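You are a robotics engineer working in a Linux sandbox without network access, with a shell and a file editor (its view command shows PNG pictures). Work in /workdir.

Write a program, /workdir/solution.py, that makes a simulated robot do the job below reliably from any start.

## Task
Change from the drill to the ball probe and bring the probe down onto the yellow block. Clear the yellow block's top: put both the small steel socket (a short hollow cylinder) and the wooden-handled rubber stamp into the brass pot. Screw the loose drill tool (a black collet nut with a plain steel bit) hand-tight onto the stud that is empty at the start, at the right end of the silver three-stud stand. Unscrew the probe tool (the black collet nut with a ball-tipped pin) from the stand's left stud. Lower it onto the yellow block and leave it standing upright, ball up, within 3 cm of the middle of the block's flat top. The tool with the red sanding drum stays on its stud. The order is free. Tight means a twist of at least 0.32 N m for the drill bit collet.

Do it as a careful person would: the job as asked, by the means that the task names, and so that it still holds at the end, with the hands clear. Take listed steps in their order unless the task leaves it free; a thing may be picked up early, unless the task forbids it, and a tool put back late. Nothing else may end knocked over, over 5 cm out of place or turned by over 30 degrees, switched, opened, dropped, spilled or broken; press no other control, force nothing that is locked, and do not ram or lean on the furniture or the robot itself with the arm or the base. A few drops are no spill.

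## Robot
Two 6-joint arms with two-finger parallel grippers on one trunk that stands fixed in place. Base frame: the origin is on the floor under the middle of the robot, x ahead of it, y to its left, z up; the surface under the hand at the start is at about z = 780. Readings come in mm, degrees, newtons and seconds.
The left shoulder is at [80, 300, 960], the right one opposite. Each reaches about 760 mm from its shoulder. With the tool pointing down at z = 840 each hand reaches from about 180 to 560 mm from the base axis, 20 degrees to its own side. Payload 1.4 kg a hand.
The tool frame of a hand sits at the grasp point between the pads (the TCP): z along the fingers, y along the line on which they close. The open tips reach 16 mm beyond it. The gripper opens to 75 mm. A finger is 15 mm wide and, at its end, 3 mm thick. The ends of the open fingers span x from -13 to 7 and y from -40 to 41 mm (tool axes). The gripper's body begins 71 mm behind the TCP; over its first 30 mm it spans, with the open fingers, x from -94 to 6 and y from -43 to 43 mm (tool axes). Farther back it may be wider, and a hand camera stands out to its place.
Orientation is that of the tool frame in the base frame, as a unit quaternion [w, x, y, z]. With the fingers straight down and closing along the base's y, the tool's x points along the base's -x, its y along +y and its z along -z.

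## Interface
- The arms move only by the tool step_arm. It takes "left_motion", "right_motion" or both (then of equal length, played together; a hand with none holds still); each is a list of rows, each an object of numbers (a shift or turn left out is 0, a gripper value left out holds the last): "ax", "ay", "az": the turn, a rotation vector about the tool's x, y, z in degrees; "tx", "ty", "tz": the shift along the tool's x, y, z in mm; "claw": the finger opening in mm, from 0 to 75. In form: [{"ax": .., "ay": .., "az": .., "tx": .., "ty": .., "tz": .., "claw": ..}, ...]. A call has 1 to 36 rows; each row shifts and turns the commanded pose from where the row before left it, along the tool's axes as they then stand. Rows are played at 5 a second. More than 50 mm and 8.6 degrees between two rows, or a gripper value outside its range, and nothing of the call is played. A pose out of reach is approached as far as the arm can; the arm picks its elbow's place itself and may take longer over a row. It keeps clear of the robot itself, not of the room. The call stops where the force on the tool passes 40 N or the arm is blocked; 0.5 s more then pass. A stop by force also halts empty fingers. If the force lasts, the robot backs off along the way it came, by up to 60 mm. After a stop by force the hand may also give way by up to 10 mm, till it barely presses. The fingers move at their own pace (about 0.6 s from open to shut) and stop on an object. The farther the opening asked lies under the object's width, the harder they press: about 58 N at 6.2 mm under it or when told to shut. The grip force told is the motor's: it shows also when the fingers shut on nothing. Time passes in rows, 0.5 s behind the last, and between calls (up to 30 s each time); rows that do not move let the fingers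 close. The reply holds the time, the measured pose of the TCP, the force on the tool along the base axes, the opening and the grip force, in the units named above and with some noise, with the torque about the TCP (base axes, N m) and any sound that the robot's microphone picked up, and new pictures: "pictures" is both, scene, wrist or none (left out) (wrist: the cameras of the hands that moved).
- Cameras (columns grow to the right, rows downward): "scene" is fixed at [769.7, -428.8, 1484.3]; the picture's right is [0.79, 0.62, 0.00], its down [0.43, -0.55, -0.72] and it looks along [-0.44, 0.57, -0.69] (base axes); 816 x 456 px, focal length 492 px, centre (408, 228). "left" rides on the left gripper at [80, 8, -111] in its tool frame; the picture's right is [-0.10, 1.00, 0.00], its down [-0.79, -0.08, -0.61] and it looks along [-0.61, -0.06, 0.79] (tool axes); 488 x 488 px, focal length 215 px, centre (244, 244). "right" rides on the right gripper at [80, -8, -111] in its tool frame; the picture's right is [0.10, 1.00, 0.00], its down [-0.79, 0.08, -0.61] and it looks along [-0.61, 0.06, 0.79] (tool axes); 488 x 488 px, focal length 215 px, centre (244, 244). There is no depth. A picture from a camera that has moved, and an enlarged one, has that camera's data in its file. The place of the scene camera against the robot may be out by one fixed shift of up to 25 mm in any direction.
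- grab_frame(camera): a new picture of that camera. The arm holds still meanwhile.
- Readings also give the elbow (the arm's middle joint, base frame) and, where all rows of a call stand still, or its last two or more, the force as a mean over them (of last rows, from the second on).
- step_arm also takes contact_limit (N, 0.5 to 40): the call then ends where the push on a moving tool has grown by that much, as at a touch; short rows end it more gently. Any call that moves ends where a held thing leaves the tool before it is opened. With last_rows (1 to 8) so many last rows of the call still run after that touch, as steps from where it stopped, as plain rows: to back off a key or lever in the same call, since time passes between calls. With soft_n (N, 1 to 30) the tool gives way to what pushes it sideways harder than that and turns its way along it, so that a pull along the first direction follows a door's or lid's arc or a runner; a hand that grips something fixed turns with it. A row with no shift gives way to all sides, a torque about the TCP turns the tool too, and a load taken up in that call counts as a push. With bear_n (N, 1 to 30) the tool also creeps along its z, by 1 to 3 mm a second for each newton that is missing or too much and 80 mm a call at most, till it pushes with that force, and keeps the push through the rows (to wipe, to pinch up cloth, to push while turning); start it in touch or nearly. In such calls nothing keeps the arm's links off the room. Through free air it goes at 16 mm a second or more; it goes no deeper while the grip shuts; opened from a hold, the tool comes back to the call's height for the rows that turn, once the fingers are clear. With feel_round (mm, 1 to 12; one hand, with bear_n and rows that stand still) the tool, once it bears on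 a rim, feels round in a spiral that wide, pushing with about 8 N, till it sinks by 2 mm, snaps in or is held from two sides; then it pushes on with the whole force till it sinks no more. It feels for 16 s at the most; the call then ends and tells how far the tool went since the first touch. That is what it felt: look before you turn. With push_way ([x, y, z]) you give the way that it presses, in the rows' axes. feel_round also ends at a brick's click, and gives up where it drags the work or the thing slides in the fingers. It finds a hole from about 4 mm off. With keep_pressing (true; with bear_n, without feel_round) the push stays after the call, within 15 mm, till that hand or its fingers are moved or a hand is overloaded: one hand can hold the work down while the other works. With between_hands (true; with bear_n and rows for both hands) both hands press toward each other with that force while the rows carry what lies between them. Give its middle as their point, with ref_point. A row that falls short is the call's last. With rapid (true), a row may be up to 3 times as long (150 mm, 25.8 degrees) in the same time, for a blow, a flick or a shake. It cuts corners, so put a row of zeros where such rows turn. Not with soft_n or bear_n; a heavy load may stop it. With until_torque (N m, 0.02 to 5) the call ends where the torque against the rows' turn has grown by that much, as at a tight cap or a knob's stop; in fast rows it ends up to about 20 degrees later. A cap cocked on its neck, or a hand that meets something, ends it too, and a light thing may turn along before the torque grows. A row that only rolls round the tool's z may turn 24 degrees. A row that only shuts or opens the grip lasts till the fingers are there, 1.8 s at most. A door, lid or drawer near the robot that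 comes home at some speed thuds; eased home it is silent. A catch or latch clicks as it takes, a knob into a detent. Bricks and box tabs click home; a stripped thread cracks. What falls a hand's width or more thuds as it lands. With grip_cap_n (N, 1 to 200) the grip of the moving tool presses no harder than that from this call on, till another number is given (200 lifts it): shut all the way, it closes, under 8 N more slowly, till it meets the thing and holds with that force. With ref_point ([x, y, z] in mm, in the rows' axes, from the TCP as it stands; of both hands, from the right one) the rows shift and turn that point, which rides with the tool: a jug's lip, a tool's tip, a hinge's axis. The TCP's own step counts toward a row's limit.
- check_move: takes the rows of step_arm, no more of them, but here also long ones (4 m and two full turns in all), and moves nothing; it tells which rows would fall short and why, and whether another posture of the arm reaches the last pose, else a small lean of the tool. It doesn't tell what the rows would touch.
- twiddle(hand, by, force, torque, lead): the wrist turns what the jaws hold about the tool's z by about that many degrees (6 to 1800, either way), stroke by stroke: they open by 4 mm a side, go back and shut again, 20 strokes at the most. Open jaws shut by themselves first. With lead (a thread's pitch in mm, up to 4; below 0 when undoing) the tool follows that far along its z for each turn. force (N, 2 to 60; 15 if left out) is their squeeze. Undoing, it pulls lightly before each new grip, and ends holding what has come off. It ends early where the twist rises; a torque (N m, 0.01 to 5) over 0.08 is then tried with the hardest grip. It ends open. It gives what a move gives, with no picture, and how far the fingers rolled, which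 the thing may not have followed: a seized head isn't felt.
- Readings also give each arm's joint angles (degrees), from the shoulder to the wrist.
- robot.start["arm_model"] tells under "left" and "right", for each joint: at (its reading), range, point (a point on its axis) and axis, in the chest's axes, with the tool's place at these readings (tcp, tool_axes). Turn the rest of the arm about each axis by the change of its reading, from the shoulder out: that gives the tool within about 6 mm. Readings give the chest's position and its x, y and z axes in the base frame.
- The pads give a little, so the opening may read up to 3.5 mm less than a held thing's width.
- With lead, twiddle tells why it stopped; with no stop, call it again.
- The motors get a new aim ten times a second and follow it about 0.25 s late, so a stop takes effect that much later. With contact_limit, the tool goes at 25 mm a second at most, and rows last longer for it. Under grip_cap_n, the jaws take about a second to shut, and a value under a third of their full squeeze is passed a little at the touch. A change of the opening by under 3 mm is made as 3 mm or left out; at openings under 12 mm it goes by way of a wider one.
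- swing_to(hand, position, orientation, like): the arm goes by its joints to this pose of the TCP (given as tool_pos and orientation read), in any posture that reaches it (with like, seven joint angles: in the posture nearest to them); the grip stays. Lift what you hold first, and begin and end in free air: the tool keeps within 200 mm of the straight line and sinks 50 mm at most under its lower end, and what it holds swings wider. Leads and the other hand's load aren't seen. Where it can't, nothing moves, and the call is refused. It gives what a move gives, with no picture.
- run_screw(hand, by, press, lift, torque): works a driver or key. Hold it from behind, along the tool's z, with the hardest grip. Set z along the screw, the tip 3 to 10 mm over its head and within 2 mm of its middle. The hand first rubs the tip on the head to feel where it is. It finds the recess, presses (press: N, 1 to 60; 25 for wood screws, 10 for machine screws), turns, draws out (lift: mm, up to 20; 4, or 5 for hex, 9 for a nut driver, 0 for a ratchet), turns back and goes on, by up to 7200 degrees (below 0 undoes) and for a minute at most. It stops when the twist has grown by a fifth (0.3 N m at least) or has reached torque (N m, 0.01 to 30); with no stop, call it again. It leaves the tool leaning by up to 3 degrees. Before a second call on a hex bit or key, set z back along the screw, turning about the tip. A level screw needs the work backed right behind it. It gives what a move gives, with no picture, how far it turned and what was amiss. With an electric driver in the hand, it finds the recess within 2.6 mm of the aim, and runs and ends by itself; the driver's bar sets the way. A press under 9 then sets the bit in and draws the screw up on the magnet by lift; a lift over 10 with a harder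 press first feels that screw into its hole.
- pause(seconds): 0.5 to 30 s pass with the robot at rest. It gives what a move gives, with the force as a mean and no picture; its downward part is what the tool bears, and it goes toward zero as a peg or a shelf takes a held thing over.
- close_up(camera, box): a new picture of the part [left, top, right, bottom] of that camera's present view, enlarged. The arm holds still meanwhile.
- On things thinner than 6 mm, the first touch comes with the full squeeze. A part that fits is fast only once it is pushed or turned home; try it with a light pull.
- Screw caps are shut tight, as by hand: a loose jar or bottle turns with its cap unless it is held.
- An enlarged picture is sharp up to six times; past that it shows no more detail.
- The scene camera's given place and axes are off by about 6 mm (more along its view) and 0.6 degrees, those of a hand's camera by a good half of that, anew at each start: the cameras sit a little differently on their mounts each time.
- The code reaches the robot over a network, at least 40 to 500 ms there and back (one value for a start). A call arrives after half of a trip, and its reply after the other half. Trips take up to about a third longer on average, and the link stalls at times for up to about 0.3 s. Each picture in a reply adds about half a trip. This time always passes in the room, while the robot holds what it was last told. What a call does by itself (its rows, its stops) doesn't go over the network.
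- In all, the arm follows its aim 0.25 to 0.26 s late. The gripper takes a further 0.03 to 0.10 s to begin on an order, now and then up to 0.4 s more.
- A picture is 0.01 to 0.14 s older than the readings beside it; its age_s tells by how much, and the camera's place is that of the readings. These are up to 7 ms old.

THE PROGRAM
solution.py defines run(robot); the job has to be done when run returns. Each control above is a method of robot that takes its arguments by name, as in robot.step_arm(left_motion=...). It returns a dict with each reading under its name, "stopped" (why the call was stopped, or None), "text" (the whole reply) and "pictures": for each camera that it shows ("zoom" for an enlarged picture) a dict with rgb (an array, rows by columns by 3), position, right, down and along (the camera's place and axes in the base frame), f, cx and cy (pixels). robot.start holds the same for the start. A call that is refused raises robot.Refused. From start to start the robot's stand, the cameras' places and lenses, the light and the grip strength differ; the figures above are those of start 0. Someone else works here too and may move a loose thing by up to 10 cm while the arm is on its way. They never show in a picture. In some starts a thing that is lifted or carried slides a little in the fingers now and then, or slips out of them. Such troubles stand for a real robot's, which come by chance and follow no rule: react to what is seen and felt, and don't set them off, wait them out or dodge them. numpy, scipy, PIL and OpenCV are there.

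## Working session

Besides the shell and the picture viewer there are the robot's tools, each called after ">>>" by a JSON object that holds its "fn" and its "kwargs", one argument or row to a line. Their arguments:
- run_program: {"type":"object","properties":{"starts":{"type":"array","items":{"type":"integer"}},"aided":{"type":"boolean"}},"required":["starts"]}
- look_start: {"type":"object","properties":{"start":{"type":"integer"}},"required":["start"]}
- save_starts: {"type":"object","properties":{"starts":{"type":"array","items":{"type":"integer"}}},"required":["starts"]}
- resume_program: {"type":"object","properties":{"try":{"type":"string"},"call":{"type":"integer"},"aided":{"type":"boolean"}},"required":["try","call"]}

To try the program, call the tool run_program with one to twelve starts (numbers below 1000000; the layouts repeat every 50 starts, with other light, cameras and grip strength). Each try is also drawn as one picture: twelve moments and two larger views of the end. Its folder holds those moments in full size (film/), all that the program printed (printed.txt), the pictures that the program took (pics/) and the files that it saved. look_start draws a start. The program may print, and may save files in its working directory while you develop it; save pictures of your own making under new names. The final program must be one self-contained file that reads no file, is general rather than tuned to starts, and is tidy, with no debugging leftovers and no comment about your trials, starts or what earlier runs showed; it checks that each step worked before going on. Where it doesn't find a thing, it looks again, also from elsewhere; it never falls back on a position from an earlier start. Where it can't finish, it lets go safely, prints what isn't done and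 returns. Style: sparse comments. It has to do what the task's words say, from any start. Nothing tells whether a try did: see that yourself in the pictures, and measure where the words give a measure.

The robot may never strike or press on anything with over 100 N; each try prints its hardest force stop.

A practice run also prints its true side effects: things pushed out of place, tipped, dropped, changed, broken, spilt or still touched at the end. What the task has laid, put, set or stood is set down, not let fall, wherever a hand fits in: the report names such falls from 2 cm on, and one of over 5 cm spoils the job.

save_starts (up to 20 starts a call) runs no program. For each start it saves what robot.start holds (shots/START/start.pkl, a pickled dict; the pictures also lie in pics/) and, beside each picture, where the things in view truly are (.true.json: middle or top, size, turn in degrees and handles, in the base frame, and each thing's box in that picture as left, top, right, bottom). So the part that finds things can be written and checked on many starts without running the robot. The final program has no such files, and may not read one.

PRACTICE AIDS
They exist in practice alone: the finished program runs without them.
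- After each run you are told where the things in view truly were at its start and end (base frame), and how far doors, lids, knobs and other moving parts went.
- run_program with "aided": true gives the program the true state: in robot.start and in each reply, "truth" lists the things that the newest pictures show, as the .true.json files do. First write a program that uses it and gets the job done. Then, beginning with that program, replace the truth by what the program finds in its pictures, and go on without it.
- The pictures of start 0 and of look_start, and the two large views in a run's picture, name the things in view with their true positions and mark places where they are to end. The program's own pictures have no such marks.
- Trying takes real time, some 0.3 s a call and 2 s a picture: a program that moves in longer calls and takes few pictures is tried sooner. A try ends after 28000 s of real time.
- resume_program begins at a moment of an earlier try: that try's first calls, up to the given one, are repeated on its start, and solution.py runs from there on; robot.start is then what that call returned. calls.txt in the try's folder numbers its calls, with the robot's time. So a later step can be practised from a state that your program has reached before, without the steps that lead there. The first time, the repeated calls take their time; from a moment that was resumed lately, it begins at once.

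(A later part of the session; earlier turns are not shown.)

```bash
cd /workdir; cat src/a_geom.py src/b_vision.py
```

```text
"""Clears the yellow block into the brass pot, mounts the drill tool and stands the probe tool on the block.

Lengths are in mm and angles in degrees. Things are found by fitting their outlines to the pictures;
the stand serves as the target on which both arms are calibrated.
"""
import itertools
from contextlib import suppress
from typing import NamedTuple

import cv2
import numpy as np
from scipy.optimize import least_squares, minimize
from scipy.spatial import ConvexHull, cKDTree
from scipy.spatial.transform import Rotation

TABLE = 780.0
STRAIGHT_ELBOW = 14.0
X, Y, Z = np.eye(3)


class Trouble(Exception):
    pass


class Moved(Trouble):
    pass


# ---------------------------------------------------------------- geometry

def norm(v):
    return np.linalg.norm(v, axis=-1)


def unit(v):
    return v / np.maximum(norm(v), 1e-9)[..., None]


def turn(vector):
    return Rotation.from_rotvec(np.array(vector, float), degrees=True).as_matrix()


def turn_of(R):
    return Rotation.from_matrix(R).as_rotvec(degrees=True)


def angle(a, b):
    return np.degrees(np.arctan2(norm(np.cross(a, b)), a @ b))


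def swing(a, b):
    return turn(unit(np.cross(a, b)) * angle(a, b))


def wrap(degrees, period=360):
    return (degrees + period / 2) % period - period / 2


def bearing(v):
    return np.degrees(np.arctan2(v[1], v[0]))


def square(axes):
    u, _, vt = np.linalg.svd(np.array(axes, float).T)
    return u @ vt


def aimed(heading, tilt):
    """Hand orientation: fingers down, then tilted forward along the heading."""
    return turn(Z * heading) @ turn(-Y * tilt) @ np.diag([-1.0, 1, -1])


def grid(centre, reach, step):
    k = np.arange(-(reach // step), reach // step + 1) * step
    cells = np.array(list(itertools.product(k, k)), float)
    return cells[norm(cells) <= reach] + np.asarray(centre)[:2]


class Pose:
    def __init__(self, p=(0, 0, 0), R=np.eye(3)):
        self.p, self.R = np.array(p, float), R

    def __matmul__(self, other):
        if isinstance(other, Pose):
            return Pose(self.p + self.R @ other.p, self.R @ other.R)
        return np.asarray(other, float) @ self.R.T + self.p

    def __add__(self, shift):
        return Pose(self.p + shift, self.R)

    @property
    def inv(self):
        return Pose(-self.p @ self.R, self.R.T)

    @property
    def axis(self):
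        return self.R[:, 2]

    def moved(self, twist):
        return Pose(self.p + twist[:3], turn(twist[3:]) @ self.R)

    def twist_to(self, other):
        return np.r_[other.p - self.p, turn_of(other.R @ self.R.T)]

    def turned_about(self, point, vector):
        R = turn(vector)
        return Pose(point + R @ (self.p - point), R @ self.R)


def along(a, b, step):
    n = max(1, round(norm(b - a) / step))
    return a + np.outer((np.arange(n) + 0.5) / n, b - a), np.tile(unit(b - a), (n, 1))


def joined(pieces):
    return [np.concatenate(column) for column in zip(*pieces)]


class Lathe:
    """Solid of revolution from (radius, height) pairs; rings are further circles that show as edges."""

    def __init__(self, profile, rings=()):
        self.profile, self.rings = np.array(profile, float), rings
        self.radius, self.top = self.profile.max(0)
        self.bottom = self.profile[0, 1]

    @staticmethod
    def circle(r, z, step):
        a = np.linspace(0, 2 * np.pi, max(10, int(6.3 * r / step)), endpoint=False)
        return np.c_[r * np.cos(a), r * np.sin(a), 0 * a + z], np.c_[-np.sin(a), np.cos(a), 0 * a]

    def edges(self, eye, step):
        pieces = [self.circle(r, z, step) for r, z in self.rings if eye[2] - z > 0.25 * norm(eye)]
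        away, azimuth = max(norm(eye[:2]), 1e-6), np.arctan2(eye[1], eye[0])
        rim = np.vstack([(0, self.bottom), self.profile, (0, self.top)])
        for before, (r, z), after in zip(rim, rim[1:], rim[2:]):
            (r0, z0), (r1, z1) = (r, z) - before, after - (r, z)
            if r > 0.5:
                P, T = self.circle(r, z, step)
                out, up = P[:, :2] @ eye[:2] / r - r, eye[2] - z
                seen = (z0 * out > r0 * up) ^ (z1 * out > r1 * up)
                pieces.append((P[seen], T[seen]))
            if z1 > 0 and abs(cos := (r + r1 * (eye[2] - z) / z1) / away) < 1:
                for a in azimuth + np.arccos(cos) * np.array([1, -1]):
                    radial = np.array([np.cos(a), np.sin(a), 0])
                    pieces.append(along(r * radial + z * Z, (r + r1) * radial + (z + z1) * Z, step))
        return joined(pieces)

    def hides(self, P, eye):
        way = unit(eye - P)
        middle = (self.top + self.bottom) / 2 * Z - P
        size = np.hypot(self.radius, (self.top - self.bottom) / 2)
        near = norm(np.cross(middle, way)) < size
        start = np.maximum((middle * way).sum(1) - size, 0.6)[near]
        ray = P[near, None] + way[near, None] * (start[:, None] + 2 * size * np.linspace(0, 1, 40) ** 1.5)[..., None]
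        heights = self.profile[:, 1] + 1e-6 * np.arange(len(self.profile))
        hidden = np.zeros(len(P), bool)
        hidden[near] = (norm(ray[..., :2]) < np.interp(ray[..., 2], heights, self.profile[:, 0], 0, 0) - 0.02).any(1)
        return hidden

    def distance(self, P):
        rz = np.c_[norm(P[:, :2]), P[:, 2]]
        rim = np.vstack([(0, self.bottom), self.profile, (0, self.top)])
        side, offset = np.diff(rim, axis=0), rz[:, None] - rim[:-1]
        t = np.clip((offset * side).sum(2) / np.maximum((side ** 2).sum(1), 1e-9), 0, 1)
        gap = norm(offset - t[..., None] * side).min(1)
        return np.where(rz[:, 0] < np.interp(rz[:, 1], *self.profile.T[::-1], 0, 0), -gap, gap)

    def skin(self, step):
        rim = np.vstack([(0, self.bottom), self.profile])
        rings = np.vstack([self.profile] + [along(a, b, step)[0] for a, b in zip(rim, rim[1:])])
        return np.vstack([self.circle(r, z, step)[0] for r, z in rings])


class Cup(Lathe):
    """Open vessel; distances are to its wall."""

    def distance(self, P):
        wall = np.interp(P[:, 2], *self.profile.T[::-1]) - 1
        return np.hypot(norm(P[:, :2]) - wall, np.maximum(P[:, 2] - self.top, 0)) - 1

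    def hides(self, P, eye):
        inside = (norm(P[:, :2]) < np.interp(P[:, 2], *self.profile.T[::-1]) - 1) & (P[:, 2] < self.top - 1)
        crossing = P + (eye - P) * ((self.top - P[:, 2]) / (eye[2] - P[:, 2]))[:, None]
        return np.where(inside, norm(crossing[:, :2]) > self.radius - 3, super().hides(P, eye))


class Hull:
    """Convex solid."""

    def __init__(self, corners):
        self.corners = np.array(corners, float)
        hull = ConvexHull(self.corners)
        self.planes, self.faces = hull.equations, hull.simplices
        self.seams = [(*np.delete(hull.simplices[i], k), i, j)
                      for i, others in enumerate(hull.neighbors) for k, j in enumerate(others) if j > i]

    def edges(self, eye, step):
        facing = self.planes @ np.r_[eye, 1] > 0
        ends = [self.corners[[a, b]] for a, b, i, j in self.seams if facing[i] != facing[j]]
        return joined(along(a, b, step) for a, b in ends if norm(b - a) > 4)

    def hides(self, P, eye):
        height = P @ self.planes[:, :3].T + self.planes[:, 3] + 0.05
        rate = (eye - P) @ self.planes[:, :3].T
        t = -height / np.where(abs(rate) < 1e-9, 1e-9, rate)
        return np.where(rate < 0, t, 0).max(1).clip(0) < np.where(rate >= 0, t, 1).min(1).clip(max=1)

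    def distance(self, P):
        return (P @ self.planes[:, :3].T + self.planes[:, 3]).max(1)

    def skin(self, step):
        points = []
        for a, b, c in self.corners[self.faces]:
            n = int(max(norm(b - a), norm(c - a), norm(c - b)) / step) + 1
            points += [a + (i * (b - a) + j * (c - a)) / n for i in range(n + 1) for j in range(n + 1 - i)]
        points = np.vstack([self.corners, points])
        return points[np.unique((points / step).round(), axis=0, return_index=True)[1]]


def box(low, high, chamfer=0.0):
    middle, half = np.add(high, low) / 2, np.subtract(high, low) / 2
    return Hull([middle + sign * (half - chamfer * (1 - keep))
                 for sign in np.array(list(itertools.product((-1, 1), repeat=3))) for keep in np.eye(3)])


class Hold(NamedTuple):
    """A grip: its height over the thing's footprint, its width, the hand headings that suit if not all do, the point of
    the pads that it uses, the room that the hand should keep, its place along the footprint's x and its width's leeway."""
    height: float = 0.0
    width: float = 0.0
    ways: tuple = ()
    pad: tuple = (-1, 0, 10)
    margin: float = 10.0
    ahead: float = 0.0
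    leeway: float = 4.0


class Stance(NamedTuple):
    """A way to rest: points that show the thing's colour, its holds, the turns that look different, and its own frame."""
    spots: np.ndarray = np.zeros((0, 3))
    holds: tuple = (Hold(),)
    yaws: tuple = (0,)
    body: Pose = Pose()


class Thing:
    """Rigid set of shapes. Its pose is that of its footprint; lean is the angle from which it rights itself."""

    def __init__(self, name, parts, colours=(), upright=Stance(), lean=10, pose=None):
        self.name, self.pose, self.lost = name, pose, False
        self.colours, self.stances, self.lean = colours, [upright], lean
        self.parts = [part if isinstance(part, tuple) else (part, np.zeros(3)) for part in parts]
        self.points = np.vstack([shape.skin(7) + at for shape, at in self.parts])
        self.rest(upright)

    def may_lie(self, dip, at, *holds, roll=0):
        """Adds a stance on the side, tip toward x and dipping that much; the first hold is across the axis at that height."""
        R = turn((90 + dip) * Y) @ turn(roll * Z)
        body = Pose((-at * R[0, 2], 0, -(self.points @ R[2]).min()), R)
        height = (body @ (at * Z))[2]
        spots = np.array([(x, y, 1.4 * height) for x in (-6, -2, 2, 6) for y in (-2, 2)])
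        across = self.hold._replace(height=max(height, 10.5), ways=(180,) if roll else (0, 180))
        self.stances.append(Stance(spots, (across, *holds), range(0, 360, 15), body))

    def rest(self, stance):
        self.stance, self.skin, self.hold = stance, stance.body @ self.points, stance.holds[0]
        self.centre = (self.skin.min(0) + self.skin.max(0)) / 2
        self.size = norm(self.skin - self.centre).max()

    @property
    def standing(self):
        return self.stance is self.stances[0]

    @property
    def width(self):
        return self.hold.width

    @property
    def headroom(self):
        """How far the hand has to rise from its grasp to be clear above the thing."""
        return self.skin[:, 2].max() - self.hold.height + 30

    def hides(self, P, eye, pose=None):
        back = ((pose or self.pose) @ self.stance.body).inv
        return np.any([shape.hides(back @ P - at, back @ eye - at) for shape, at in self.parts], axis=0)

    def distance(self, P):
        local = (self.pose @ self.stance.body).inv @ P[norm(P - self.pose @ self.centre) < self.size + 45]
        return min(shape.distance(local - at).min() for shape, at in self.parts) if len(local) else 45.0

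    def outline(self, pose, eye, step):
        body = pose @ self.stance.body
        P, T = joined((P + at, T) for shape, at in self.parts for P, T in [shape.edges(body.inv @ eye - at, step)])
        seen = ~self.hides(body @ P, eye, pose)
        return body @ P[seen], T[seen] @ body.R.T


# ---------------------------------------------------------------- shapes of the parts and of the hand

NUT = [(18.1, 0), (20.8, 2), (20.8, 15.8), (16.9, 22)]
DRILL = Lathe(NUT + [(3, 22), (3, 72), (0, 74)])
PROBE = Lathe(NUT + [(13, 22), (13, 42), (11, 44), (2, 44), (2, 66), (4.8, 70), (3.5, 72.5), (0, 74.5)])
DRUM = Lathe(NUT + [(3, 22), (3, 45), (11, 45), (11, 73), (10, 74)])
STUD = Lathe([(14.75, 16), (14.75, 42)])
PLATE = box((-35, -135, 0), (35, 135, 16), 1.9)
STUD_PITCH, NUT_SEAT = 85.0, 36.0
THREAD, PITCH = 5.5, 1.5
POT = Cup([(36.1, 0), (41.8, 80)], rings=[(41.8, 80), (40, 80)])
POT_FLOOR, STAMP_SEAT = 5.0, 20.0
SOCKET = Lathe([(8.7, 0), (9.2, 0.6), (9.2, 27.3), (8.6, 28)], rings=[(8.6, 28), (6.9, 28)])
STAMP = [box((-13.5, -29, 0), (13.5, 29, 3.5), 0.3), box((-15.6, -30.8, 3), (15.6, 30.8, 17), 1.5),
         Lathe([(8.7, 17), (7.2, 36.6), (12.4, 49.7), (15.5, 58), (15.8, 66.3), (14.3, 70.8), (8.6, 75), (0.6, 78.7)])]

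# Finger in the tool frame, y from its pad: the edges that the hand camera sees, and cuts (z, back x, thickness).
FINGER_EDGE = np.array([(7, 21.8, -48), (6.6, 16.9, -35.2), (5.9, 7.4, -10.3), (5.9, 2.7, 15.5), (5.5, 1.6, 16.9),
                        (4.5, 0.4, 17.2), (-5, 0.2, 17.2), (-12.5, 0, 7.4), (-25.1, 0.6, -5.2), (-46.1, 2, -29.3)])
FINGER_CUTS = [(17, -5.5, 2.5), (-10, -30, 7.5), (-35, -54, 17), (-50, -90, 23), (-71, -94, 27)]
FINGER = [[Hull([(x, side * y, z) for z, back, thick in cuts for x, y in ((6, 0), (6, thick), (back, 0), (back, thick / 2))])
           for cuts in zip(FINGER_CUTS, FINGER_CUTS[1:])] for side in (1, -1)]
PALM = [box((-94, -43, -101), (7, 43, -61)), box((-76, -32, -190), (-12, 32, -101))]
CAMERA = [box((-12, -14, -124), (72, 14, -110)),
          Hull([(x, y, z) for x, z in ((87, -101), (102, -121), (84, -137), (68, -116)) for y in (-22, 22)])]


def hand_parts(opening):
    fingers = [(piece, side * opening / 2 * Y) for side, pieces in zip((1, -1), FINGER) for piece in pieces]
    return fingers + [(piece, np.zeros(3)) for piece in PALM]


# ---------------------------------------------------------------- vision

# Ranges of brightness, hue and saturation.
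ANY = (-999, 999)
BRICK, BRASS, WOOD = (ANY, (8, 38), (0.36, 9)), (ANY, (58, 100), (0.4, 9)), (ANY, (35, 66), (0.25, 9))
YELLOW, BLACK, STEEL = (ANY, (45, 110), (0.2, 9)), ((-9, 0.1), ANY, (-1, 0.15)), (ANY, ANY, (-1, 0.27))
DARK = ((-9, -0.8), ANY, ANY)
WAYS = np.arange(8) * np.pi / 8


class View:
    """A picture with its camera pose (x right, y down, z along) and what blocks its sight."""

    def __init__(self, picture, pose=None, grey=np.zeros(3), blockers=()):
        self.pose = pose or Pose(picture["position"], square([picture[k] for k in ("right", "down", "along")]))
        self.f, self.c = picture["f"], np.array([picture["cx"], picture["cy"]]) - 0.5
        self.log = cv2.GaussianBlur(np.log(picture["rgb"].astype(np.float32) + 20), (0, 0), 0.8)
        self.extent = np.array(self.log.shape[1::-1])
        self.grey, self.blockers = grey, list(blockers)

    def project(self, P):
        local = self.pose.inv @ P
        return self.c + self.f * local[..., :2] / np.maximum(local[..., 2:], 1)

    def rays(self, uv):
        return np.concatenate([(uv - self.c) / self.f, np.ones_like(uv[..., :1])], -1) @ self.pose.R.T

    def cast(self, uv, plane):
        rays = self.rays(uv)
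        return self.pose.p + rays * ((plane.p - self.pose.p) @ plane.axis / (rays @ plane.axis))[..., None]

    def scale(self, point):
        return self.f / max((point - self.pose.p) @ self.pose.axis, 40)

    def shows(self, P, others=()):
        uv = self.project(P)
        seen = ((uv > 2) & (uv < self.extent - 3)).all(-1)
        for thing in [*self.blockers, *others]:
            seen[seen] = ~thing.hides(P[seen], self.pose.p)
        return seen

    def sample(self, uv):
        uv = uv.astype(np.float32)
        return cv2.remap(self.log, uv[..., 0], uv[..., 1], cv2.INTER_LINEAR, borderMode=cv2.BORDER_REPLICATE)

    def normals(self, P, T):
        uv = self.project(P)
        t = unit(self.project(P + 0.1 * T) - uv)
        return uv, np.c_[-t[:, 1], t[:, 0]]

    def tones(self):
        """Brightness against the picture's median, hue (0 red, 90 yellow) and saturation."""
        r, g, b = np.moveaxis(cv2.blur(self.log, (3, 3)) - self.grey, -1, 0)
        return g - np.median(g), np.degrees(np.arctan2(g - b, r - g)), np.hypot(r - g, g - b)

    def mask(self, *colours):
        """Pixels that have any of the colours; all pixels if none is given."""
        tones = self.tones()
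        inside = [np.all([(tone > low) & (tone < high) for tone, (low, high) in zip(tones, colour)], axis=0)
                  for colour in colours or [(ANY, ANY, ANY)]]
        return np.any(inside, axis=0)

    def edge_maps(self, pixels):
        """Edge strength in eight directions, spread over that many pixels."""
        smooth = cv2.GaussianBlur(self.log, (0, 0), max(0.5, pixels / 5))
        gx, gy = (cv2.Sobel(smooth, -1, *d) * max(1, pixels / 5) / 8 for d in ((1, 0), (0, 1)))
        across = [np.minimum(norm(gx * np.cos(a) + gy * np.sin(a)) / 0.08, 1) for a in WAYS]
        spread = np.ones((2 * int(pixels / 2) + 1,) * 2)
        return np.array([cv2.dilate((across[k] - 0.8 * across[k - 4]).astype(np.float32), spread) for k in range(8)])

    def nearest_edges(self, uv, normal, reach):
        """Offset and weight of the best edge along each normal; edges that run askew do not count."""
        steps = np.arange(-reach - 1, reach + 1.01, 0.5)
        line = uv[:, None] + normal[:, None] * steps[:, None]
        sideways = normal[:, None, ::-1] * (1.5, -1.5)
        profiles = [self.sample(line + k * sideways) for k in (-1, 0, 1)]
        profile, skew = sum(profiles) / 3, norm(profiles[0] - profiles[2])[:, 1:-1] / 3
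        slope, steps = norm(profile[:, 2:] - profile[:, :-2]), steps[2:-2]
        before, here, after = slope[:, :-2], slope[:, 1:-1], slope[:, 2:]
        peaks = (here >= before) & (here > after) & (skew[:, 1:-1] < 0.55 * here)
        merit = np.minimum(here, 0.2) * peaks * np.exp(-1.5 * (steps / reach) ** 2)
        best = np.arange(len(uv)), merit.argmax(1)
        a, b, c = before[best], here[best], after[best]
        offset = steps[best[1]] + 0.25 * (a - c) / np.minimum(a - 2 * b + c, -1e-6)
        found = merit[best] > 0.015
        return np.where(found, offset, 0), np.minimum(b / 0.1, 1) * found


def align(outline, pose, view, sd, reaches, slack=0.35):
    """Fits a pose so that outline(pose) lies on edges; gives it, the share that does and its information."""
    prior, stiffness = pose, np.diag(1 / np.square(sd))
    for reach in reaches:
        P, T = outline(pose)
        if len(P) <= 5:
            return pose, 0.0, stiffness
        scale, local = view.scale(P.mean(0)), pose.inv @ P
        uv, normal = view.normals(P, T)
        pixels = np.clip(reach * scale, 2, 30)
        offset, weight = view.nearest_edges(uv, normal, pixels)
        target = uv + normal * offset[:, None]
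        for _ in range(3):
            P = pose @ local
            uv = view.project(P)
            miss = ((target - uv) * normal).sum(1)
            rate = np.stack([((view.project(P + 0.01 * e) - uv) * normal).sum(1) / 0.01 for e in np.eye(3)], 1)
            J = np.c_[rate, np.radians(np.cross(P - pose.p, rate))]
            w = weight / (1 + (miss / (0.4 * pixels)) ** 2) ** 2 / (0.6 * pixels) ** 2
            info = J.T @ (J * w[:, None])
            pose = pose.moved(np.linalg.solve(info + stiffness, stiffness @ pose.twist_to(prior) + J.T @ (w * miss)))
    near = abs(miss) < max(1.0, slack * scale)
    # Edges have to show in every direction, or a groove in the bench would pass for a lying part.
    facing = (normal @ [np.cos(WAYS), np.sin(WAYS)]) ** 4 + 1e-6
    weakest = ((near & (weight > 0.3)) @ facing / facing.sum(0)).min()
    return pose, min((near & (weight > 0.2)).mean(), weakest + 0.25), info


def fit(thing, pose, view, sd, others=(), reaches=(4, 3, 2, 1.2, 0.8)):
    def outline(pose):
        step = max(1.0, 2 / view.scale(pose @ thing.centre), thing.size / 60)
        P, T = thing.outline(pose, view.pose.p, step)
        seen = view.shows(P, others)
        return P[seen], T[seen]

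    return align(outline, pose, view, sd, reaches, max(0.35, thing.size / 90))


def best_first(matches):
    return sorted(matches, key=lambda match: -match[0])


def lookup(image, uv, *layer):
    u, v = np.moveaxis(uv.round().astype(int), -1, 0)
    h, w = image.shape[-2:]
    return image[(*layer, v.clip(0, h - 1), u.clip(0, w - 1))] * ((u >= 0) & (u < w) & (v >= 0) & (v < h))


def edge_scores(view, maps, P, T, shifts):
    """Mean edge strength under the outline for each shift of it."""
    normal = view.normals(P, T)[1]
    way = np.round(np.arctan2(normal[:, 1], normal[:, 0]) * 8 / np.pi).astype(int) % 8
    return lookup(maps, view.project(P + shifts[:, None]), way).mean(1)


def scan(thing, view, places, attitudes, step, count, mask):
    """The best few poses among all attitudes shifted to all places, by edges and colour."""
    places = places[view.shows(places + attitudes[0] @ thing.centre)]
    maps, scored = {}, []
    cells = np.unique((places + 25) // 50, axis=0, return_inverse=True)[1].ravel()
    for cell, attitude in itertools.product(np.unique(cells), attitudes):
        here = places[cells == cell]
        colour = lookup(mask, view.project(attitude @ thing.stance.spots + here[:, None])).mean(1)
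        here, colour = here[colour > 0.45], colour[colour > 0.45]
        if len(here):
            middle = attitude + here.mean(0)
            pixels = 2 * int(np.clip(step * view.scale(middle.p) / 2 + 0.5, 1, 8)) + 1
            if pixels not in maps:
                maps[pixels] = view.edge_maps(pixels)
            P, T = thing.outline(middle, view.pose.p, max(2.0, thing.size / 20))
            score = edge_scores(view, maps[pixels], P, T, here - here.mean(0)) * (0.5 + colour / 2)
            scored += [(score[i], attitude + here[i]) for i in np.argsort(-score)[:12]]
    best = []
    for _, pose in best_first(scored):
        gaps = [other.twist_to(pose) for other in best]
        if all(norm(gap[:3]) > 2 * step or norm(gap[3:]) > 20 for gap in gaps):
            best.append(pose)
        if len(best) == count:
            break
    return best


def detect(thing, view, places, attitudes, step, sd, others=(), colour=(), guesses=(), count=4, shown=0.4):
    """Matches as (share of the outline found, pose, information), the best first."""
    matches, mask = [], view.mask(*colour)
    reaches = [r * max(1, step / 3) for r in (4, 3, 2)] + [2, 1.2, 0.8]
    for guess in [*guesses, *scan(thing, view, places, attitudes, step, count, mask)]:
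        pose, share, info = fit(thing, guess, view, sd, others, reaches)
        share *= min(1, view.shows(thing.outline(pose, view.pose.p, thing.size / 15)[0], others).mean() / shown)
        spots = pose @ thing.stance.spots
        if not colour or lookup(mask, view.project(spots[view.shows(spots, others)])).sum() > 0.4 * len(spots):
            matches.append((share, pose, info))
    return best_first(matches) or [(0.0, None, None)]


def finger_outline(opening):
    lines = [(FINGER_EDGE + opening / 2 * Y) * (1, side, 1) for side in (1, -1)]
    return joined(along(a, b, 1.0) for line in lines for a, b in zip(line, line[1:]))


def find_fingers(view, opening):
    """Shift of the fingers from where a view in the tool frame should show them, and the share of their edges found."""
    P, T = finger_outline(opening)
    depths = np.arange(-16, 17, 2.0)[:, None] * view.pose.axis
    shifts = ((grid((0, 0), 12, 1.0) @ view.pose.R[:, :2].T)[:, None] + depths).reshape(-1, 3)
    scores = edge_scores(view, view.edge_maps(3), P[::3], T[::3], shifts)
    guess = Pose(shifts[scores.argmax()])
    pose, share, _ = align(lambda pose: (pose @ P, T), guess, view, [5] * 3 + [0.01] * 3, (1.5, 1, 0.7, 0.7))
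    return pose.p, share


def ring_pixels(view, others):
    """Pixels of long dark grey lines on bright yellow."""
    light, _, saturation = view.tones()
    yellow = view.mask(YELLOW)
    if not yellow.any():
        return np.zeros((0, 2))
    level = np.percentile(light[yellow], 75)
    yellow &= light > level - 0.45
    disc = cv2.getStructuringElement(cv2.MORPH_ELLIPSE, (27, 27))
    dark = cv2.morphologyEx(yellow.astype(np.uint8), cv2.MORPH_CLOSE, disc) > 0
    dark &= (light < level - 0.3) & (saturation < 0.8 * np.median(saturation[yellow]))
    _, labels, stats, _ = cv2.connectedComponentsWithStats(dark.astype(np.uint8))
    uv = np.argwhere(dark & (norm(stats[:, 2:4]) > 60)[labels])[:, ::-1].astype(float)
    return uv[view.shows(view.cast(uv, Pose((TABLE + 55) * Z)), others)]
```

```bash
cd /workdir; cat src/c_arm.py src/d_cell.py
```

```text
# ---------------------------------------------------------------- arm

NO_ERROR = np.zeros(9)
SLACK = np.array([0.14, 0.7, 0.33, 0.18, 0.13, 0.14])


def upright(grip, place, heading):
    """Hand pose that puts a thing held with that grip on a place."""
    back = grip.inv
    return place @ Pose(R=turn(Z * (heading + 90 - bearing(place.R @ back.R @ Y)))) @ back


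class Arm:
    """One arm. Poses are true poses: the readings with the calibrated joint and base errors taken out."""

    def __init__(self, cell, side):
        self.cell, self.side = cell, side
        self.sign = 1 if side == "left" else -1
        model, chest = cell.reading["arm_model"][side], cell.reading["chest position"]
        self.real = norm(np.array(model["axis"])) > 0.5
        self.zero, self.limits, self.axes, points = (np.array(model[k])[self.real] for k in ("at", "range", "axis", "point"))
        self.points, self.axes = points + chest, unit(self.axes)
        self.cross = [np.cross(np.eye(3), axis) for axis in self.axes]
        self.tool = Pose(np.add(model["tcp"], chest), square(model["tool_axes"]))
        self.error, self.lead = NO_ERROR, np.zeros(6)
        self.wide = View(cell.reading["pictures"][side])
        self.mount = self.pose.inv @ self.wide.pose
        self.lens, self.clarity = self.reported.inv @ self.wide.pose.p, 0.55
        palm = np.median(self.wide.log[-50:-10, 220:268], axis=(0, 1))
        self.grey = palm - palm[1] - (0.03, 0, -0.05)
        self.home, self.away = Pose((290, self.sign * 360, 980), aimed(self.sign * 15, 10)), False
        self.held, self.grip, self.source, self.fixes, self.bodies = None, None, None, [], {}

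    def reads(self, key):
        return np.array(self.cell.reading[f"{self.side}_{key}"], float)

    @property
    def reported(self):
        return Pose(self.reads("tool_pos"), Rotation.from_quat(np.roll(self.reads("orientation"), -1)).as_matrix())

    @property
    def joints(self):
        q = self.reads("joint angles")[self.real]
        tool, J = self.forward(q, NO_ERROR)
        return q + J[:3].T @ np.linalg.solve(J[:3] @ J[:3].T + 4 * np.eye(3), self.reads("tool_pos") - tool.p)

    @property
    def opening(self):
        return float(self.reads("grip_width"))

    @property
    def pose(self):
        return self.forward(self.joints)[0]

    @property
    def heading(self):
        return wrap(bearing(self.pose.R @ Y) - 90)

    def forward(self, q, error=None):
        error = self.error if error is None else error
        link, axes, points = Pose(error[6:]), [], []
        for axis, K, point, a in zip(self.axes, self.cross, self.points, np.radians(q + error[:6] - self.zero)):
            axes.append(link.R @ axis)
            points.append(link @ point)
            R = np.eye(3) + np.sin(a) * K + (1 - np.cos(a)) * K @ K
            link = link @ Pose(point - R @ point, R)
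        tool = link @ self.tool
        return tool, np.vstack([np.radians(np.cross(axes, tool.p - points)).T, np.transpose(axes)])

    def solve(self, pose, spare=22.0, q=None):
        """Joint angles for a pose with the elbow bent that much beyond straight, or None."""
        low, high = self.limits[:, 0] + 2, self.limits[:, 1] - 2
        low[2] = STRAIGHT_ELBOW + spare
        weight = np.array([1, 1, 1, 4, 4, 4])
        if q is None:
            q = np.r_[-self.sign * self.heading_to(pose.p), self.zero[1:]]
        for _ in range(16):
            tool, J = self.forward(q)
            miss, J = tool.twist_to(pose) * weight, J * weight[:, None]
            if norm(miss) < 0.03:
                return q
            step = np.linalg.solve(J.T @ J + 0.002 * np.eye(6), J.T @ miss)
            q = np.clip(q + step * min(1, 30 / abs(step).max()), low, high)
        return None

    def heading_to(self, point):
        return bearing(point - self.points[0])

    def body(self, opening):
        key = round(opening / 2)
        if key not in self.bodies:
            self.bodies[key] = np.vstack([shape.skin(9 if shape in PALM + CAMERA else 4) + at
                                          for shape, at in hand_parts(2 * key) + [(shape, 0) for shape in CAMERA]])
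        return self.bodies[key]

    def gap(self, P, ignore=()):
        """How far points are from everything; the pot counts as wider, since a finger could hook its rim."""
        gaps = [thing.distance(P) - 5 * (thing is self.cell.pot) for thing in self.cell.things() if thing not in ignore]
        return min(40, P[:, 2].min() - TABLE, *gaps)

    def clearance(self, pose, opening):
        load = [self.grip @ self.held.skin] if self.held else []
        return self.gap(pose @ np.vstack([self.body(opening), *load]))

    def choose(self, candidates, opening, ignore=(), rise=25.0, margin=10.0):
        """The best of (cost, pose, ...) that is in reach, also that much higher, and free; or None.
        The fingers may come as near to things as they like, the rest of the hand keeps the margin."""
        best, P = None, self.body(opening)
        fingers = P[:, 2] > -55
        for cost, pose, *rest in sorted(candidates, key=lambda item: item[0]):
            if best and cost > best[0]:
                break
            if (q := self.solve(pose, 9 + margin)) is not None and self.solve(pose + rise * Z, 9 + margin, q) is not None:
                room = min(self.gap(pose @ P[fingers], ignore) + 2, self.gap(pose @ P[~fingers], ignore) - margin)
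                cost += 2 * max(0, 8 - room) + 0.8 * max(0, STRAIGHT_ELBOW + 42 - q[2])
                if room > 0 and (not best or cost < best[0]):
                    best = cost, pose, *rest
        return best

    def play(self, rows, **options):
        reply = self.cell.call("step_arm", **{f"{self.side}_motion": rows}, **options)
        if self.held and self.opening < 10:
            lost, self.held = self.held, None
            lost.pose, lost.lost = self.pose @ self.grip, True
            raise Trouble(f"the {lost.name} slipped out of the fingers")
        if reply["stopped"] and "until_torque" not in options:
            raise Trouble(f"the {self.side} hand was stopped")
        return reply["stopped"]

    def follow(self, path, claw=None, lead=True, **options):
        """Runs through joint angles, leading each joint by the slack of its friction; gives the reason if stopped."""
        rows, q, stopped = [], self.joints, None
        last = self.forward(q + self.lead, NO_ERROR)[0]
        for target in path:
            moves = lead & ((abs(target - q) > 0.1) | ((target - q) * self.lead > 0.9 * SLACK * abs(target - q)))
            self.lead, q = np.where(moves, SLACK * np.sign(target - q), self.lead), np.where(moves, target, q)
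            pose = self.forward(target + self.lead, NO_ERROR)[0]
            step, last = last.inv @ pose, pose
            n = int(max(norm(step.p) / 48, norm(turn_of(step.R)) / 8.4)) + 1
            part = turn(turn_of(step.R) / n)
            for k in range(n):
                values = np.r_[step.p / n @ np.linalg.matrix_power(part, k), turn_of(part)]
                rows.append(dict(zip(("tx", "ty", "tz", "ax", "ay", "az"), values.tolist())))
        if claw is not None:
            rows[0]["claw"] = float(np.clip(claw, 0, 75))
        while rows and not stopped:
            stopped, rows = self.play(rows[:36], **options), rows[36:]
        if not stopped:
            self.lead = np.clip(self.lead + path[-1] - self.joints, -SLACK, SLACK)
        return stopped

    def through(self, poses, **options):
        path = [self.joints]
        for pose in poses:
            path.append(self.solve(pose, 3, path[-1]))
            if path[-1] is None:
                raise Trouble(f"the {self.side} arm does not reach {pose.p.round()}")
        return self.follow(path[1:], **options)

    def line(self, goal, step=15.0, lead=True):
        start = self.pose
        twist = start.twist_to(goal)
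        n = int(max(norm(twist[:3]) / step, norm(twist[3:]) / 6)) + 1
        self.through([start.moved(twist * (k + 1) / n) for k in range(n)], lead=lead)

    def settle(self, goal, within=1.0, tries=5):
        """Small moves till the hand is that near, twice that in height."""
        for _ in range(tries):
            miss = self.pose.twist_to(goal)
            if norm(miss * (1, 1, 0.5, 1, 1, 0.5)) < within:
                break
            self.line(goal)
            self.expect(goal, max(22, 0.8 * norm(miss[:3])))

    def expect(self, goal, within):
        if norm(self.pose.p - goal.p) > within:
            raise Trouble(f"the {self.side} hand is held back")

    def sink(self, goal):
        """Goes down to a pose without sideways corrections at the end, which would upset the height."""
        self.line(goal + 4 * Z, 5)
        if norm((self.pose.p - goal.p)[:2]) > 2.5:
            self.line(goal + 3 * Z)
        for k in range(4):
            if (left := self.pose.p[2] - goal.p[2]) > 1:
                self.line(self.pose + -min(left, 5) * Z, lead=not k)
        self.expect(goal, 14)

    def feel(self, way, most, first=4.0):
        """Moves up or down by that way, or till it is held back by most mm; gives the way made and that lag."""
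        start, sign, asked, made = self.pose.p[2], np.sign(way), 0.0, 0.0
        while made < abs(way) and asked - made < most + 8 * (-sign * self.reads("contact_force")[2] < 3.5):
            step = 4.0 if asked else first
            self.line(self.pose + sign * step * Z, 5, lead=not asked)
            asked, made = asked + step, sign * (self.pose.p[2] - start)
        return made, asked - made

    def ease(self, lag):
        """Takes a push away without lifting the hand."""
        if lag > 4:
            self.line(self.pose + (lag - 3) * Z, lead=False)

    def upright(self, place, heading):
        return upright(self.grip, place, heading)

    def claw(self, opening):
        self.play([{"claw": float(np.clip(opening, 0, 75))}, {}])

    def above(self, pose, rise):
        """The pose that much higher, drawn in as far as the reach asks."""
        inward = unit((self.points[0] - pose.p) * (1, 1, 0))
        for back in range(0, 200, 8):
            if self.solve(higher := pose + Z * max(0, rise) + inward * back, 18) is not None:
                return higher
        return pose

    def route(self, goal, opening):
        """The lowest path to the goal that keeps clear of everything, slower where things are near."""
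        start, end = self.pose, self.solve(goal, 12)
        if end is None:
            return None
        room = [self.clearance(pose, opening) for pose in (start, goal)]
        best = (-4.0, None)
        for height in [0, *np.arange(min(start.p[2], goal.p[2]) + 25, 1060, 25)]:
            high = [self.solve(self.above(pose, height - pose.p[2]), 3) for pose in (start, goal) if height]
            stops = [self.joints, *high, end]
            if any(q is None for q in stops):
                continue
            path, worst = [], 0.0
            for a, b in zip(stops, stops[1:]):
                t, pose, gap = 0.0, self.forward(a)[0], 10.0
                while t < 1 and worst > best[0] and abs(b - a).max() > 0.3:
                    speed = self.forward(a + t * (b - a))[1] @ (b - a)
                    t = min(1, t + 1 / max(norm(speed[:3]) / np.clip(gap, 10, 32), norm(speed[3:]) / 6))
                    path.append(a + t * (b - a))
                    pose = self.forward(path[-1])[0]
                    gap = self.clearance(pose, opening)
                    need = min(22, *(r + 0.3 * norm(pose.p - at.p) for r, at in zip(room, (start, goal))))
                    worst = min(worst, gap - need)
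                path += path[-1:] * (b is not end)
            if worst > best[0]:
                best = worst, path or [end]
            if worst > -1:
                break
        return best[1]

    def travel(self, goal, claw=None):
        if goal is not self.home:
            self.away = True
            self.cell.other(self).park()
        for _ in range(4):
            if path := self.route(goal, max(self.opening, claw or 0)):
                self.follow(path, claw)
                if norm(self.pose.p - goal.p) < 20:
                    return
            elif self.pose.p[2] < TABLE + 200:
                self.line(self.above(self.pose, 35), 10)
        raise Trouble(f"the {self.side} arm has no free way to {goal.p.round()}")

    def park(self):
        if self.away:
            self.travel(self.home)
        self.away = False

    def look(self, point=None, reach=50.0):
        """A picture from the hand, enlarged to show that much around the point."""
        self.wide.pose = self.pose @ self.mount
        picture = self.cell.picture(self.side, self.wide, point, reach)
        if norm(self.reported @ self.lens - picture["position"]) > 1:
            self.cell.call("pause", seconds=0.7)
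            picture = self.cell.picture(self.side, self.wide, point, reach)
            self.lens = self.reported.inv @ picture["position"]
        pose = self.pose
        blockers = [Thing("hand", hand_parts(self.opening), pose=pose)]
        if self.held:
            self.held.pose = pose @ self.grip
            blockers.append(self.held)
        return View(picture, pose @ self.mount, self.grey, blockers)

    def look_in_hand(self, point, reach):
        view = self.look(self.pose @ point, reach)
        view.pose, view.blockers[0].pose = self.mount, Pose()
        del view.blockers[1:]
        return view

    def calibrate_mount(self):
        """Corrects the camera's place by where it shows the fingers, till they have shown clearly."""
        if self.clarity < 0.85:
            shift, share = find_fingers(self.look_in_hand(np.array([-5, 0, -8]), 85), self.opening)
            if share > self.clarity:
                self.mount, self.clarity = self.mount + -shift, share

    def viewpoint(self, point, distance, zenith, aside=0.0):
        """A free pose from which the point shows above the fingers, as near to that zenith angle as can be."""
        ahead = min(17, zenith)
        for more, farther in itertools.product(range(0, 64, 4), (0, 40, 90)):
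            R = aimed(self.heading_to(point) + aside, zenith + more - ahead)
            pose = Pose(point - R @ (self.mount.p + (distance + farther) * (turn(-ahead * Y) @ Z)), R)
            if self.solve(pose) is not None and self.clearance(pose, 75) > 25:
                return pose
        raise Trouble(f"the {self.side} hand has no view of {np.round(point)}")


# ---------------------------------------------------------------- the work place

SEEN = 0.5
NUT_HOLD = Hold(13, 41.5)
TIP_HOLD = Hold(22.5, 17.8, pad=(-1, 0, 14), margin=3)
SKEW_HOLD = TIP_HOLD._replace(height=12, width=24, leeway=10)


class Match(NamedTuple):
    """The share of a thing's outline that a picture shows, and how the thing rests."""
    share: float
    pose: Pose
    stance: Stance


def ring_spots(*circles):
    return np.vstack([Lathe.circle(r, z, 99)[0] for r, z in circles])


class Cell:
    """The robot and what is known of the things in front of it."""

    def __init__(self, robot):
        self.robot, self.reading = robot, dict(robot.start)
        self.scene, self.scene_shift = View(self.reading["pictures"]["scene"]), np.zeros(3)
        self.arms = self.left, self.right = Arm(self, "left"), Arm(self, "right")
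        studs = [(STUD, k * STUD_PITCH * Y) for k in (-1, 0, 1)]
        self.stand = Thing("stand", [PLATE, *studs, (DRUM, NUT_SEAT * Z)], [BRICK], Stance(ring_spots((4, NUT_SEAT + 60))))
        self.stud = Thing("stud", [(STUD, -NUT_SEAT * Z)], [STEEL], Stance(ring_spots((8, -14))))
        self.probe = Thing("probe tool", [PROBE], [BLACK, DARK], Stance(ring_spots((17, 6)), (NUT_HOLD, Hold(33, 26))), lean=25)
        self.drill = Thing("drill tool", [DRILL], [BLACK, DARK], Stance(ring_spots((13, 10)), (NUT_HOLD,)), lean=25)
        self.pot = Thing("brass pot", [POT], [BRASS], Stance(ring_spots((25, 20), (25, 60))))
        self.socket = Thing("socket", [SOCKET], [STEEL], Stance(ring_spots((4, 28)), (Hold(17, 17.8),)))
        wood = np.vstack([ring_spots((8, 62)), [(0, y, 10) for y in range(-24, 25, 6)]])
        self.stamp = Thing("stamp", STAMP, [WOOD], Stance(wood, (Hold(62, 31.5, pad=(-4, 0, 5)),), range(0, 180, 12)))
        self.probe.may_lie(12, 9)
        self.drill.may_lie(8, 9)
        self.socket.may_lie(0, 14, Hold(10.5, 28, (90, 270)), SKEW_HOLD)
        self.stamp.may_lie(0, 62)
        self.stamp.may_lie(17, 62, Hold(55, 31.2, (0, 180), ahead=-43), roll=90)
        self.block, self.top, self.rim = None, None, None
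        self.threaded, self.mounted, self.unscrewed, self.surveys = False, False, False, 0

    def call(self, control, **arguments):
        reply = getattr(self.robot, control)(**arguments)
        self.reading.update(reply)
        return reply

    def other(self, arm):
        return self.left if arm is self.right else self.right

    def holder(self, thing):
        return next((arm for arm in self.arms if arm.held is thing), None)

    def park(self):
        for arm in self.arms:
            arm.park()

    def things(self):
        known = self.stand, self.probe, self.drill, self.pot, self.socket, self.stamp, self.block
        return [thing for thing in known if thing and thing.pose and not thing.lost and not self.holder(thing)]

    def others(self, thing):
        return [other for other in self.things() if other not in (thing, self.block)]

    def picture(self, camera, wide, point, reach):
        if point is not None:
            half = wide.extent / 2 * np.clip(2 * reach * wide.scale(point) / wide.extent[1], 1 / 6, 1)
            middle = np.clip(wide.project(point), half, wide.extent - half)
            corners = np.r_[middle - half, middle + half].round().astype(int).tolist()
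            if half[1] < 0.46 * wide.extent[1]:
                return self.call("close_up", camera=camera, box=corners)["pictures"]["zoom"]
        return self.call("grab_frame", camera=camera)["pictures"][camera]

    def look(self, point, reach):
        """A picture from the scene camera."""
        view = View(self.picture("scene", self.scene, point - self.scene_shift, reach))
        view.pose = view.pose + self.scene_shift
        return view

    def seat(self, k):
        return self.stand.pose @ Pose((0, k * STUD_PITCH, NUT_SEAT))

    def find_stand(self, view):
        """The stand's pose in a view, with the probe tool still on it, and the information of that fit; or None."""
        if self.stand.pose:
            cells, yaws = grid(self.stand.pose.p, 60, 5), bearing(self.stand.pose.R[:, 0]) + np.arange(-9, 10, 3)
        else:
            cells, yaws = grid(view.cast(view.c - (0, 100), Pose(TABLE * Z)), 350, 5), range(-32, 33, 4)
        full = Thing("stand", [*self.stand.parts, (PROBE, STUD_PITCH * Y + NUT_SEAT * Z)], upright=self.stand.stance)
        places = np.array([(*xy, TABLE + dz) for xy in cells for dz in (-14, 0, 14)])
        attitudes = [Pose(R=turn(Z * yaw)) for yaw in yaws]
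        share, pose, info = detect(full, view, places, attitudes, 7, [30] * 3 + [6] * 3, colour=self.stand.colours)[0]
        return (pose, info) if share > SEEN else None

    def sight_stand(self, arm, goal, point=None):
        """Takes a picture and, if it shows the stand, recalibrates on it."""
        arm.travel(goal)
        arm.calibrate_mount()
        view = arm.look(point, 190)
        if not (found := self.find_stand(view)):
            return False
        pose, info = found
        spread = np.linalg.inv(info / 10 + 1e-6 * np.eye(6)) + np.diag([1.5] * 3 + [0.25] * 3) ** 2
        arm.fixes.append((arm.joints, view.pose.inv @ pose, np.linalg.cholesky(np.linalg.inv(spread)).T))
        self.calibrate(self.stand.pose or pose)
        return True

    def calibrate(self, guess):
        """Solves for the stand's place and both arms' errors so that all sightings agree."""
        def stand(x):
            return Pose((*x[:2], TABLE), turn(Z * x[2]))

        def misses(x):
            rows = []
            for arm, error in zip(self.arms, x[3:].reshape(2, 9)):
                rows.append(error / (0.6, 0.8, 1, 2, 2, 3.5, 4, 4, 5))
                rows += [weight @ stand(x).twist_to(arm.forward(q, error)[0] @ arm.mount @ seen)
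                         for q, seen, weight in arm.fixes]
            return np.concatenate(rows)

        x = least_squares(misses, np.r_[guess.p[:2], bearing(guess.R[:, 0]), self.left.error, self.right.error]).x
        self.left.error, self.right.error = x[3:].reshape(2, 9)
        self.stand.pose = stand(x)
        self.probe.pose = self.seat(1)

    def survey(self):
        """Calibrates each arm on the stand and gives views of the bench behind it."""
        views, aside = [], (0, -14, 14)[self.surveys % 3]
        self.surveys += 1
        for arm in self.arms:
            arm.calibrate_mount()
            if arm.pose.p[2] < TABLE + 150:
                arm.line(arm.above(arm.pose + -40 * X, 60), 30)
            points = [np.array([x, y, TABLE]) for x, y in ((500, 0), (450, 150), (450, -150), (620, 0))]
            if self.stand.pose:
                points.insert(0, self.stand.pose.p + 30 * Z)
            if not any(self.sight_stand(arm, arm.viewpoint(point, 360, 32, aside)) for point in points):
                raise Trouble("the stand was not found")
            point = self.stand.pose.p + 30 * Z
            self.sight_stand(arm, arm.viewpoint(point, 270, 42, aside - 10 * arm.sign), point)
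            point = self.stand.pose @ (130, 0, 20)
            self.sight_stand(arm, arm.viewpoint(point, 350, 48 - abs(aside) / 2, aside))
            views.append((arm, arm.joints, arm.look(point + 40 * X, 230)))
            arm.park()
        if found := self.find_stand(self.look(self.stand.pose.p, 250)):
            self.scene_shift = self.scene_shift + self.stand.pose.p - found[0].p
        for arm, q, view in views:
            view.blockers[0].pose = arm.forward(q)[0]
            view.pose = view.blockers[0].pose @ arm.mount
        return [view for *_, view in views]

    def find_block(self, views):
        """Finds the block's top as the plane on which its black ring agrees between the two views."""
        rings = [ring_pixels(view, self.things()) for view in views]
        if min(map(len, rings)) < 300:
            return False
        middle = np.mean([view.cast(ring, Pose((TABLE + 55) * Z)).mean(0) for view, ring in zip(views, rings)], axis=0)
        trees = [cKDTree(ring) for ring in rings]

        def plane(x):
            return Pose((*middle[:2], x[0]), turn((*x[1:], 0)))

        def gaps(x):
            spots = [view.cast(ring[::5], plane(x)) for view, ring in zip(views, rings)]
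            return np.concatenate([trees[1 - k].query(views[1 - k].project(spots[k]))[0] for k in (0, 1)])

        guesses = itertools.product(TABLE + np.arange(20, 110, 4.0), (-4, 0, 4), (0,))
        guess = min(guesses, key=lambda x: gaps(x).clip(max=8).mean())
        best = minimize(lambda x: np.log1p(gaps(x) ** 2 / 4).mean(), guess, method="Powell")
        top, agree = plane(best.x), gaps(best.x) < 2
        if agree.mean() < 0.6:
            return False
        ring = top.inv @ np.vstack([view.cast(ring[::5], top) for view, ring in zip(views, rings)])[agree]
        outline = cv2.convexHull(ring[:, :2].astype(np.float32))
        moments = cv2.moments(outline)
        centre = np.array([moments["m10"], moments["m01"], 0]) / moments["m00"]
        self.top, self.rim = top @ Pose(centre), outline[:, 0] - centre[:2].astype(np.float32)
        edge = cv2.approxPolyDP(self.rim, 2, True)[:, 0]
        corners = [self.top @ np.insert(edge + unit(edge) * wider, 2, z, axis=1) for wider, z in ((16, 0), (32, -15), (38, -70))]
        self.block = Thing("yellow block", [Hull(np.vstack(corners))], pose=Pose())
        return True

    def inside_ring(self, point):
        return cv2.pointPolygonTest(self.rim, (self.top.inv @ point)[:2].tolist(), True)

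    def in_pot(self, pose):
        return bool(self.pot.pose) and norm((pose.p - self.pot.pose.p)[:2]) < POT.radius - 5

    def on_stand(self, pose):
        return any(norm(pose.p - self.seat(k).p) < 12 for k in (-1, 1))

    def is_free(self, thing, place, gap=2):
        return all(other.distance(place @ thing.skin) > gap for other in self.others(thing))

    def play_of(self, thing, pose):
        """How far a thing may be turned from a pose, about x, y and z."""
        askew = not thing.standing or thing is self.stamp and self.in_pot(pose)
        tilt = 0.01 if self.on_stand(pose) else 6 if askew else 1
        return tilt, tilt, 15 if len(thing.stance.yaws) > 1 else 0.01

    def grounds(self, thing, near, reach, step):
        """The surfaces on which a thing may rest, each with its places around a point."""
        def places(plane):
            return plane @ np.pad(grid(plane.inv @ near, reach, step), ((0, 0), (0, 1)))

        def over_block(P):
            return np.array([self.inside_ring(p) for p in P])

        table = Pose(TABLE * Z)
        yield table, (P := places(table))[over_block(P) < -35]
        if thing is not self.pot:
            yield self.top, (P := places(self.top))[over_block(P) > -15]
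        if thing in (self.drill, self.probe) and thing.standing:
            seat = self.seat(1 if thing is self.probe else -1) + THREAD * Z
            yield seat, (P := places(seat))[norm(P - seat.p) < 8]
        if thing is self.stamp and self.pot.pose:
            seat = self.pot.pose + STAMP_SEAT * Z
            yield seat, (P := places(seat))[norm(P - seat.p) < 18]

    def spot(self, thing, view, near, reach, stances):
        """Where a view may show the thing, the best match first."""
        matches, before = [], thing.stance
        for stance in stances:
            thing.rest(stance)
            step = float(np.clip(reach / 25, 1.5, thing.size / 7))
            for plane, places in self.grounds(thing, near, reach, step):
                others = self.others(thing) + [self.block] * (plane is not self.top)
                attitudes = [Pose(R=plane.R @ turn(Z * yaw)) for yaw in stance.yaws]
                sd = [15, 15, 1, *self.play_of(thing, plane)]
                if len(places):
                    found = detect(thing, view, places, attitudes, step, sd, others, thing.colours, count=6, shown=0.7)
                    matches += [Match(share, pose, stance) for share, pose, _ in found
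                                if share > 0.3 and (self.in_pot(pose) or self.on_stand(pose) or self.is_free(thing, pose, -4))]
        thing.rest(before)
        return best_first(matches)

    def refind(self, thing, view, pose, reach, depth=2.5):
        """The share of the thing's outline that a view shows within reach of a pose, and its pose there."""
        step = max(1.5, reach / 12)
        places = np.array([(*xy, dz) for xy in grid((0, 0), reach, step) for dz in (-1.6 * depth, 0, 1.6 * depth)])
        sd = [8, 8, depth, *self.play_of(thing, pose)]
        attitudes = [pose @ Pose(R=turn(Z * yaw)) for yaw in (range(-36, 37, 12) if sd[5] > 1 else [0])]
        others = [other for other in self.others(thing) if other is not self.stand or not self.on_stand(pose)]
        return detect(thing, view, places, attitudes, step, sd, others, guesses=[pose], count=5)[0][:2]
```

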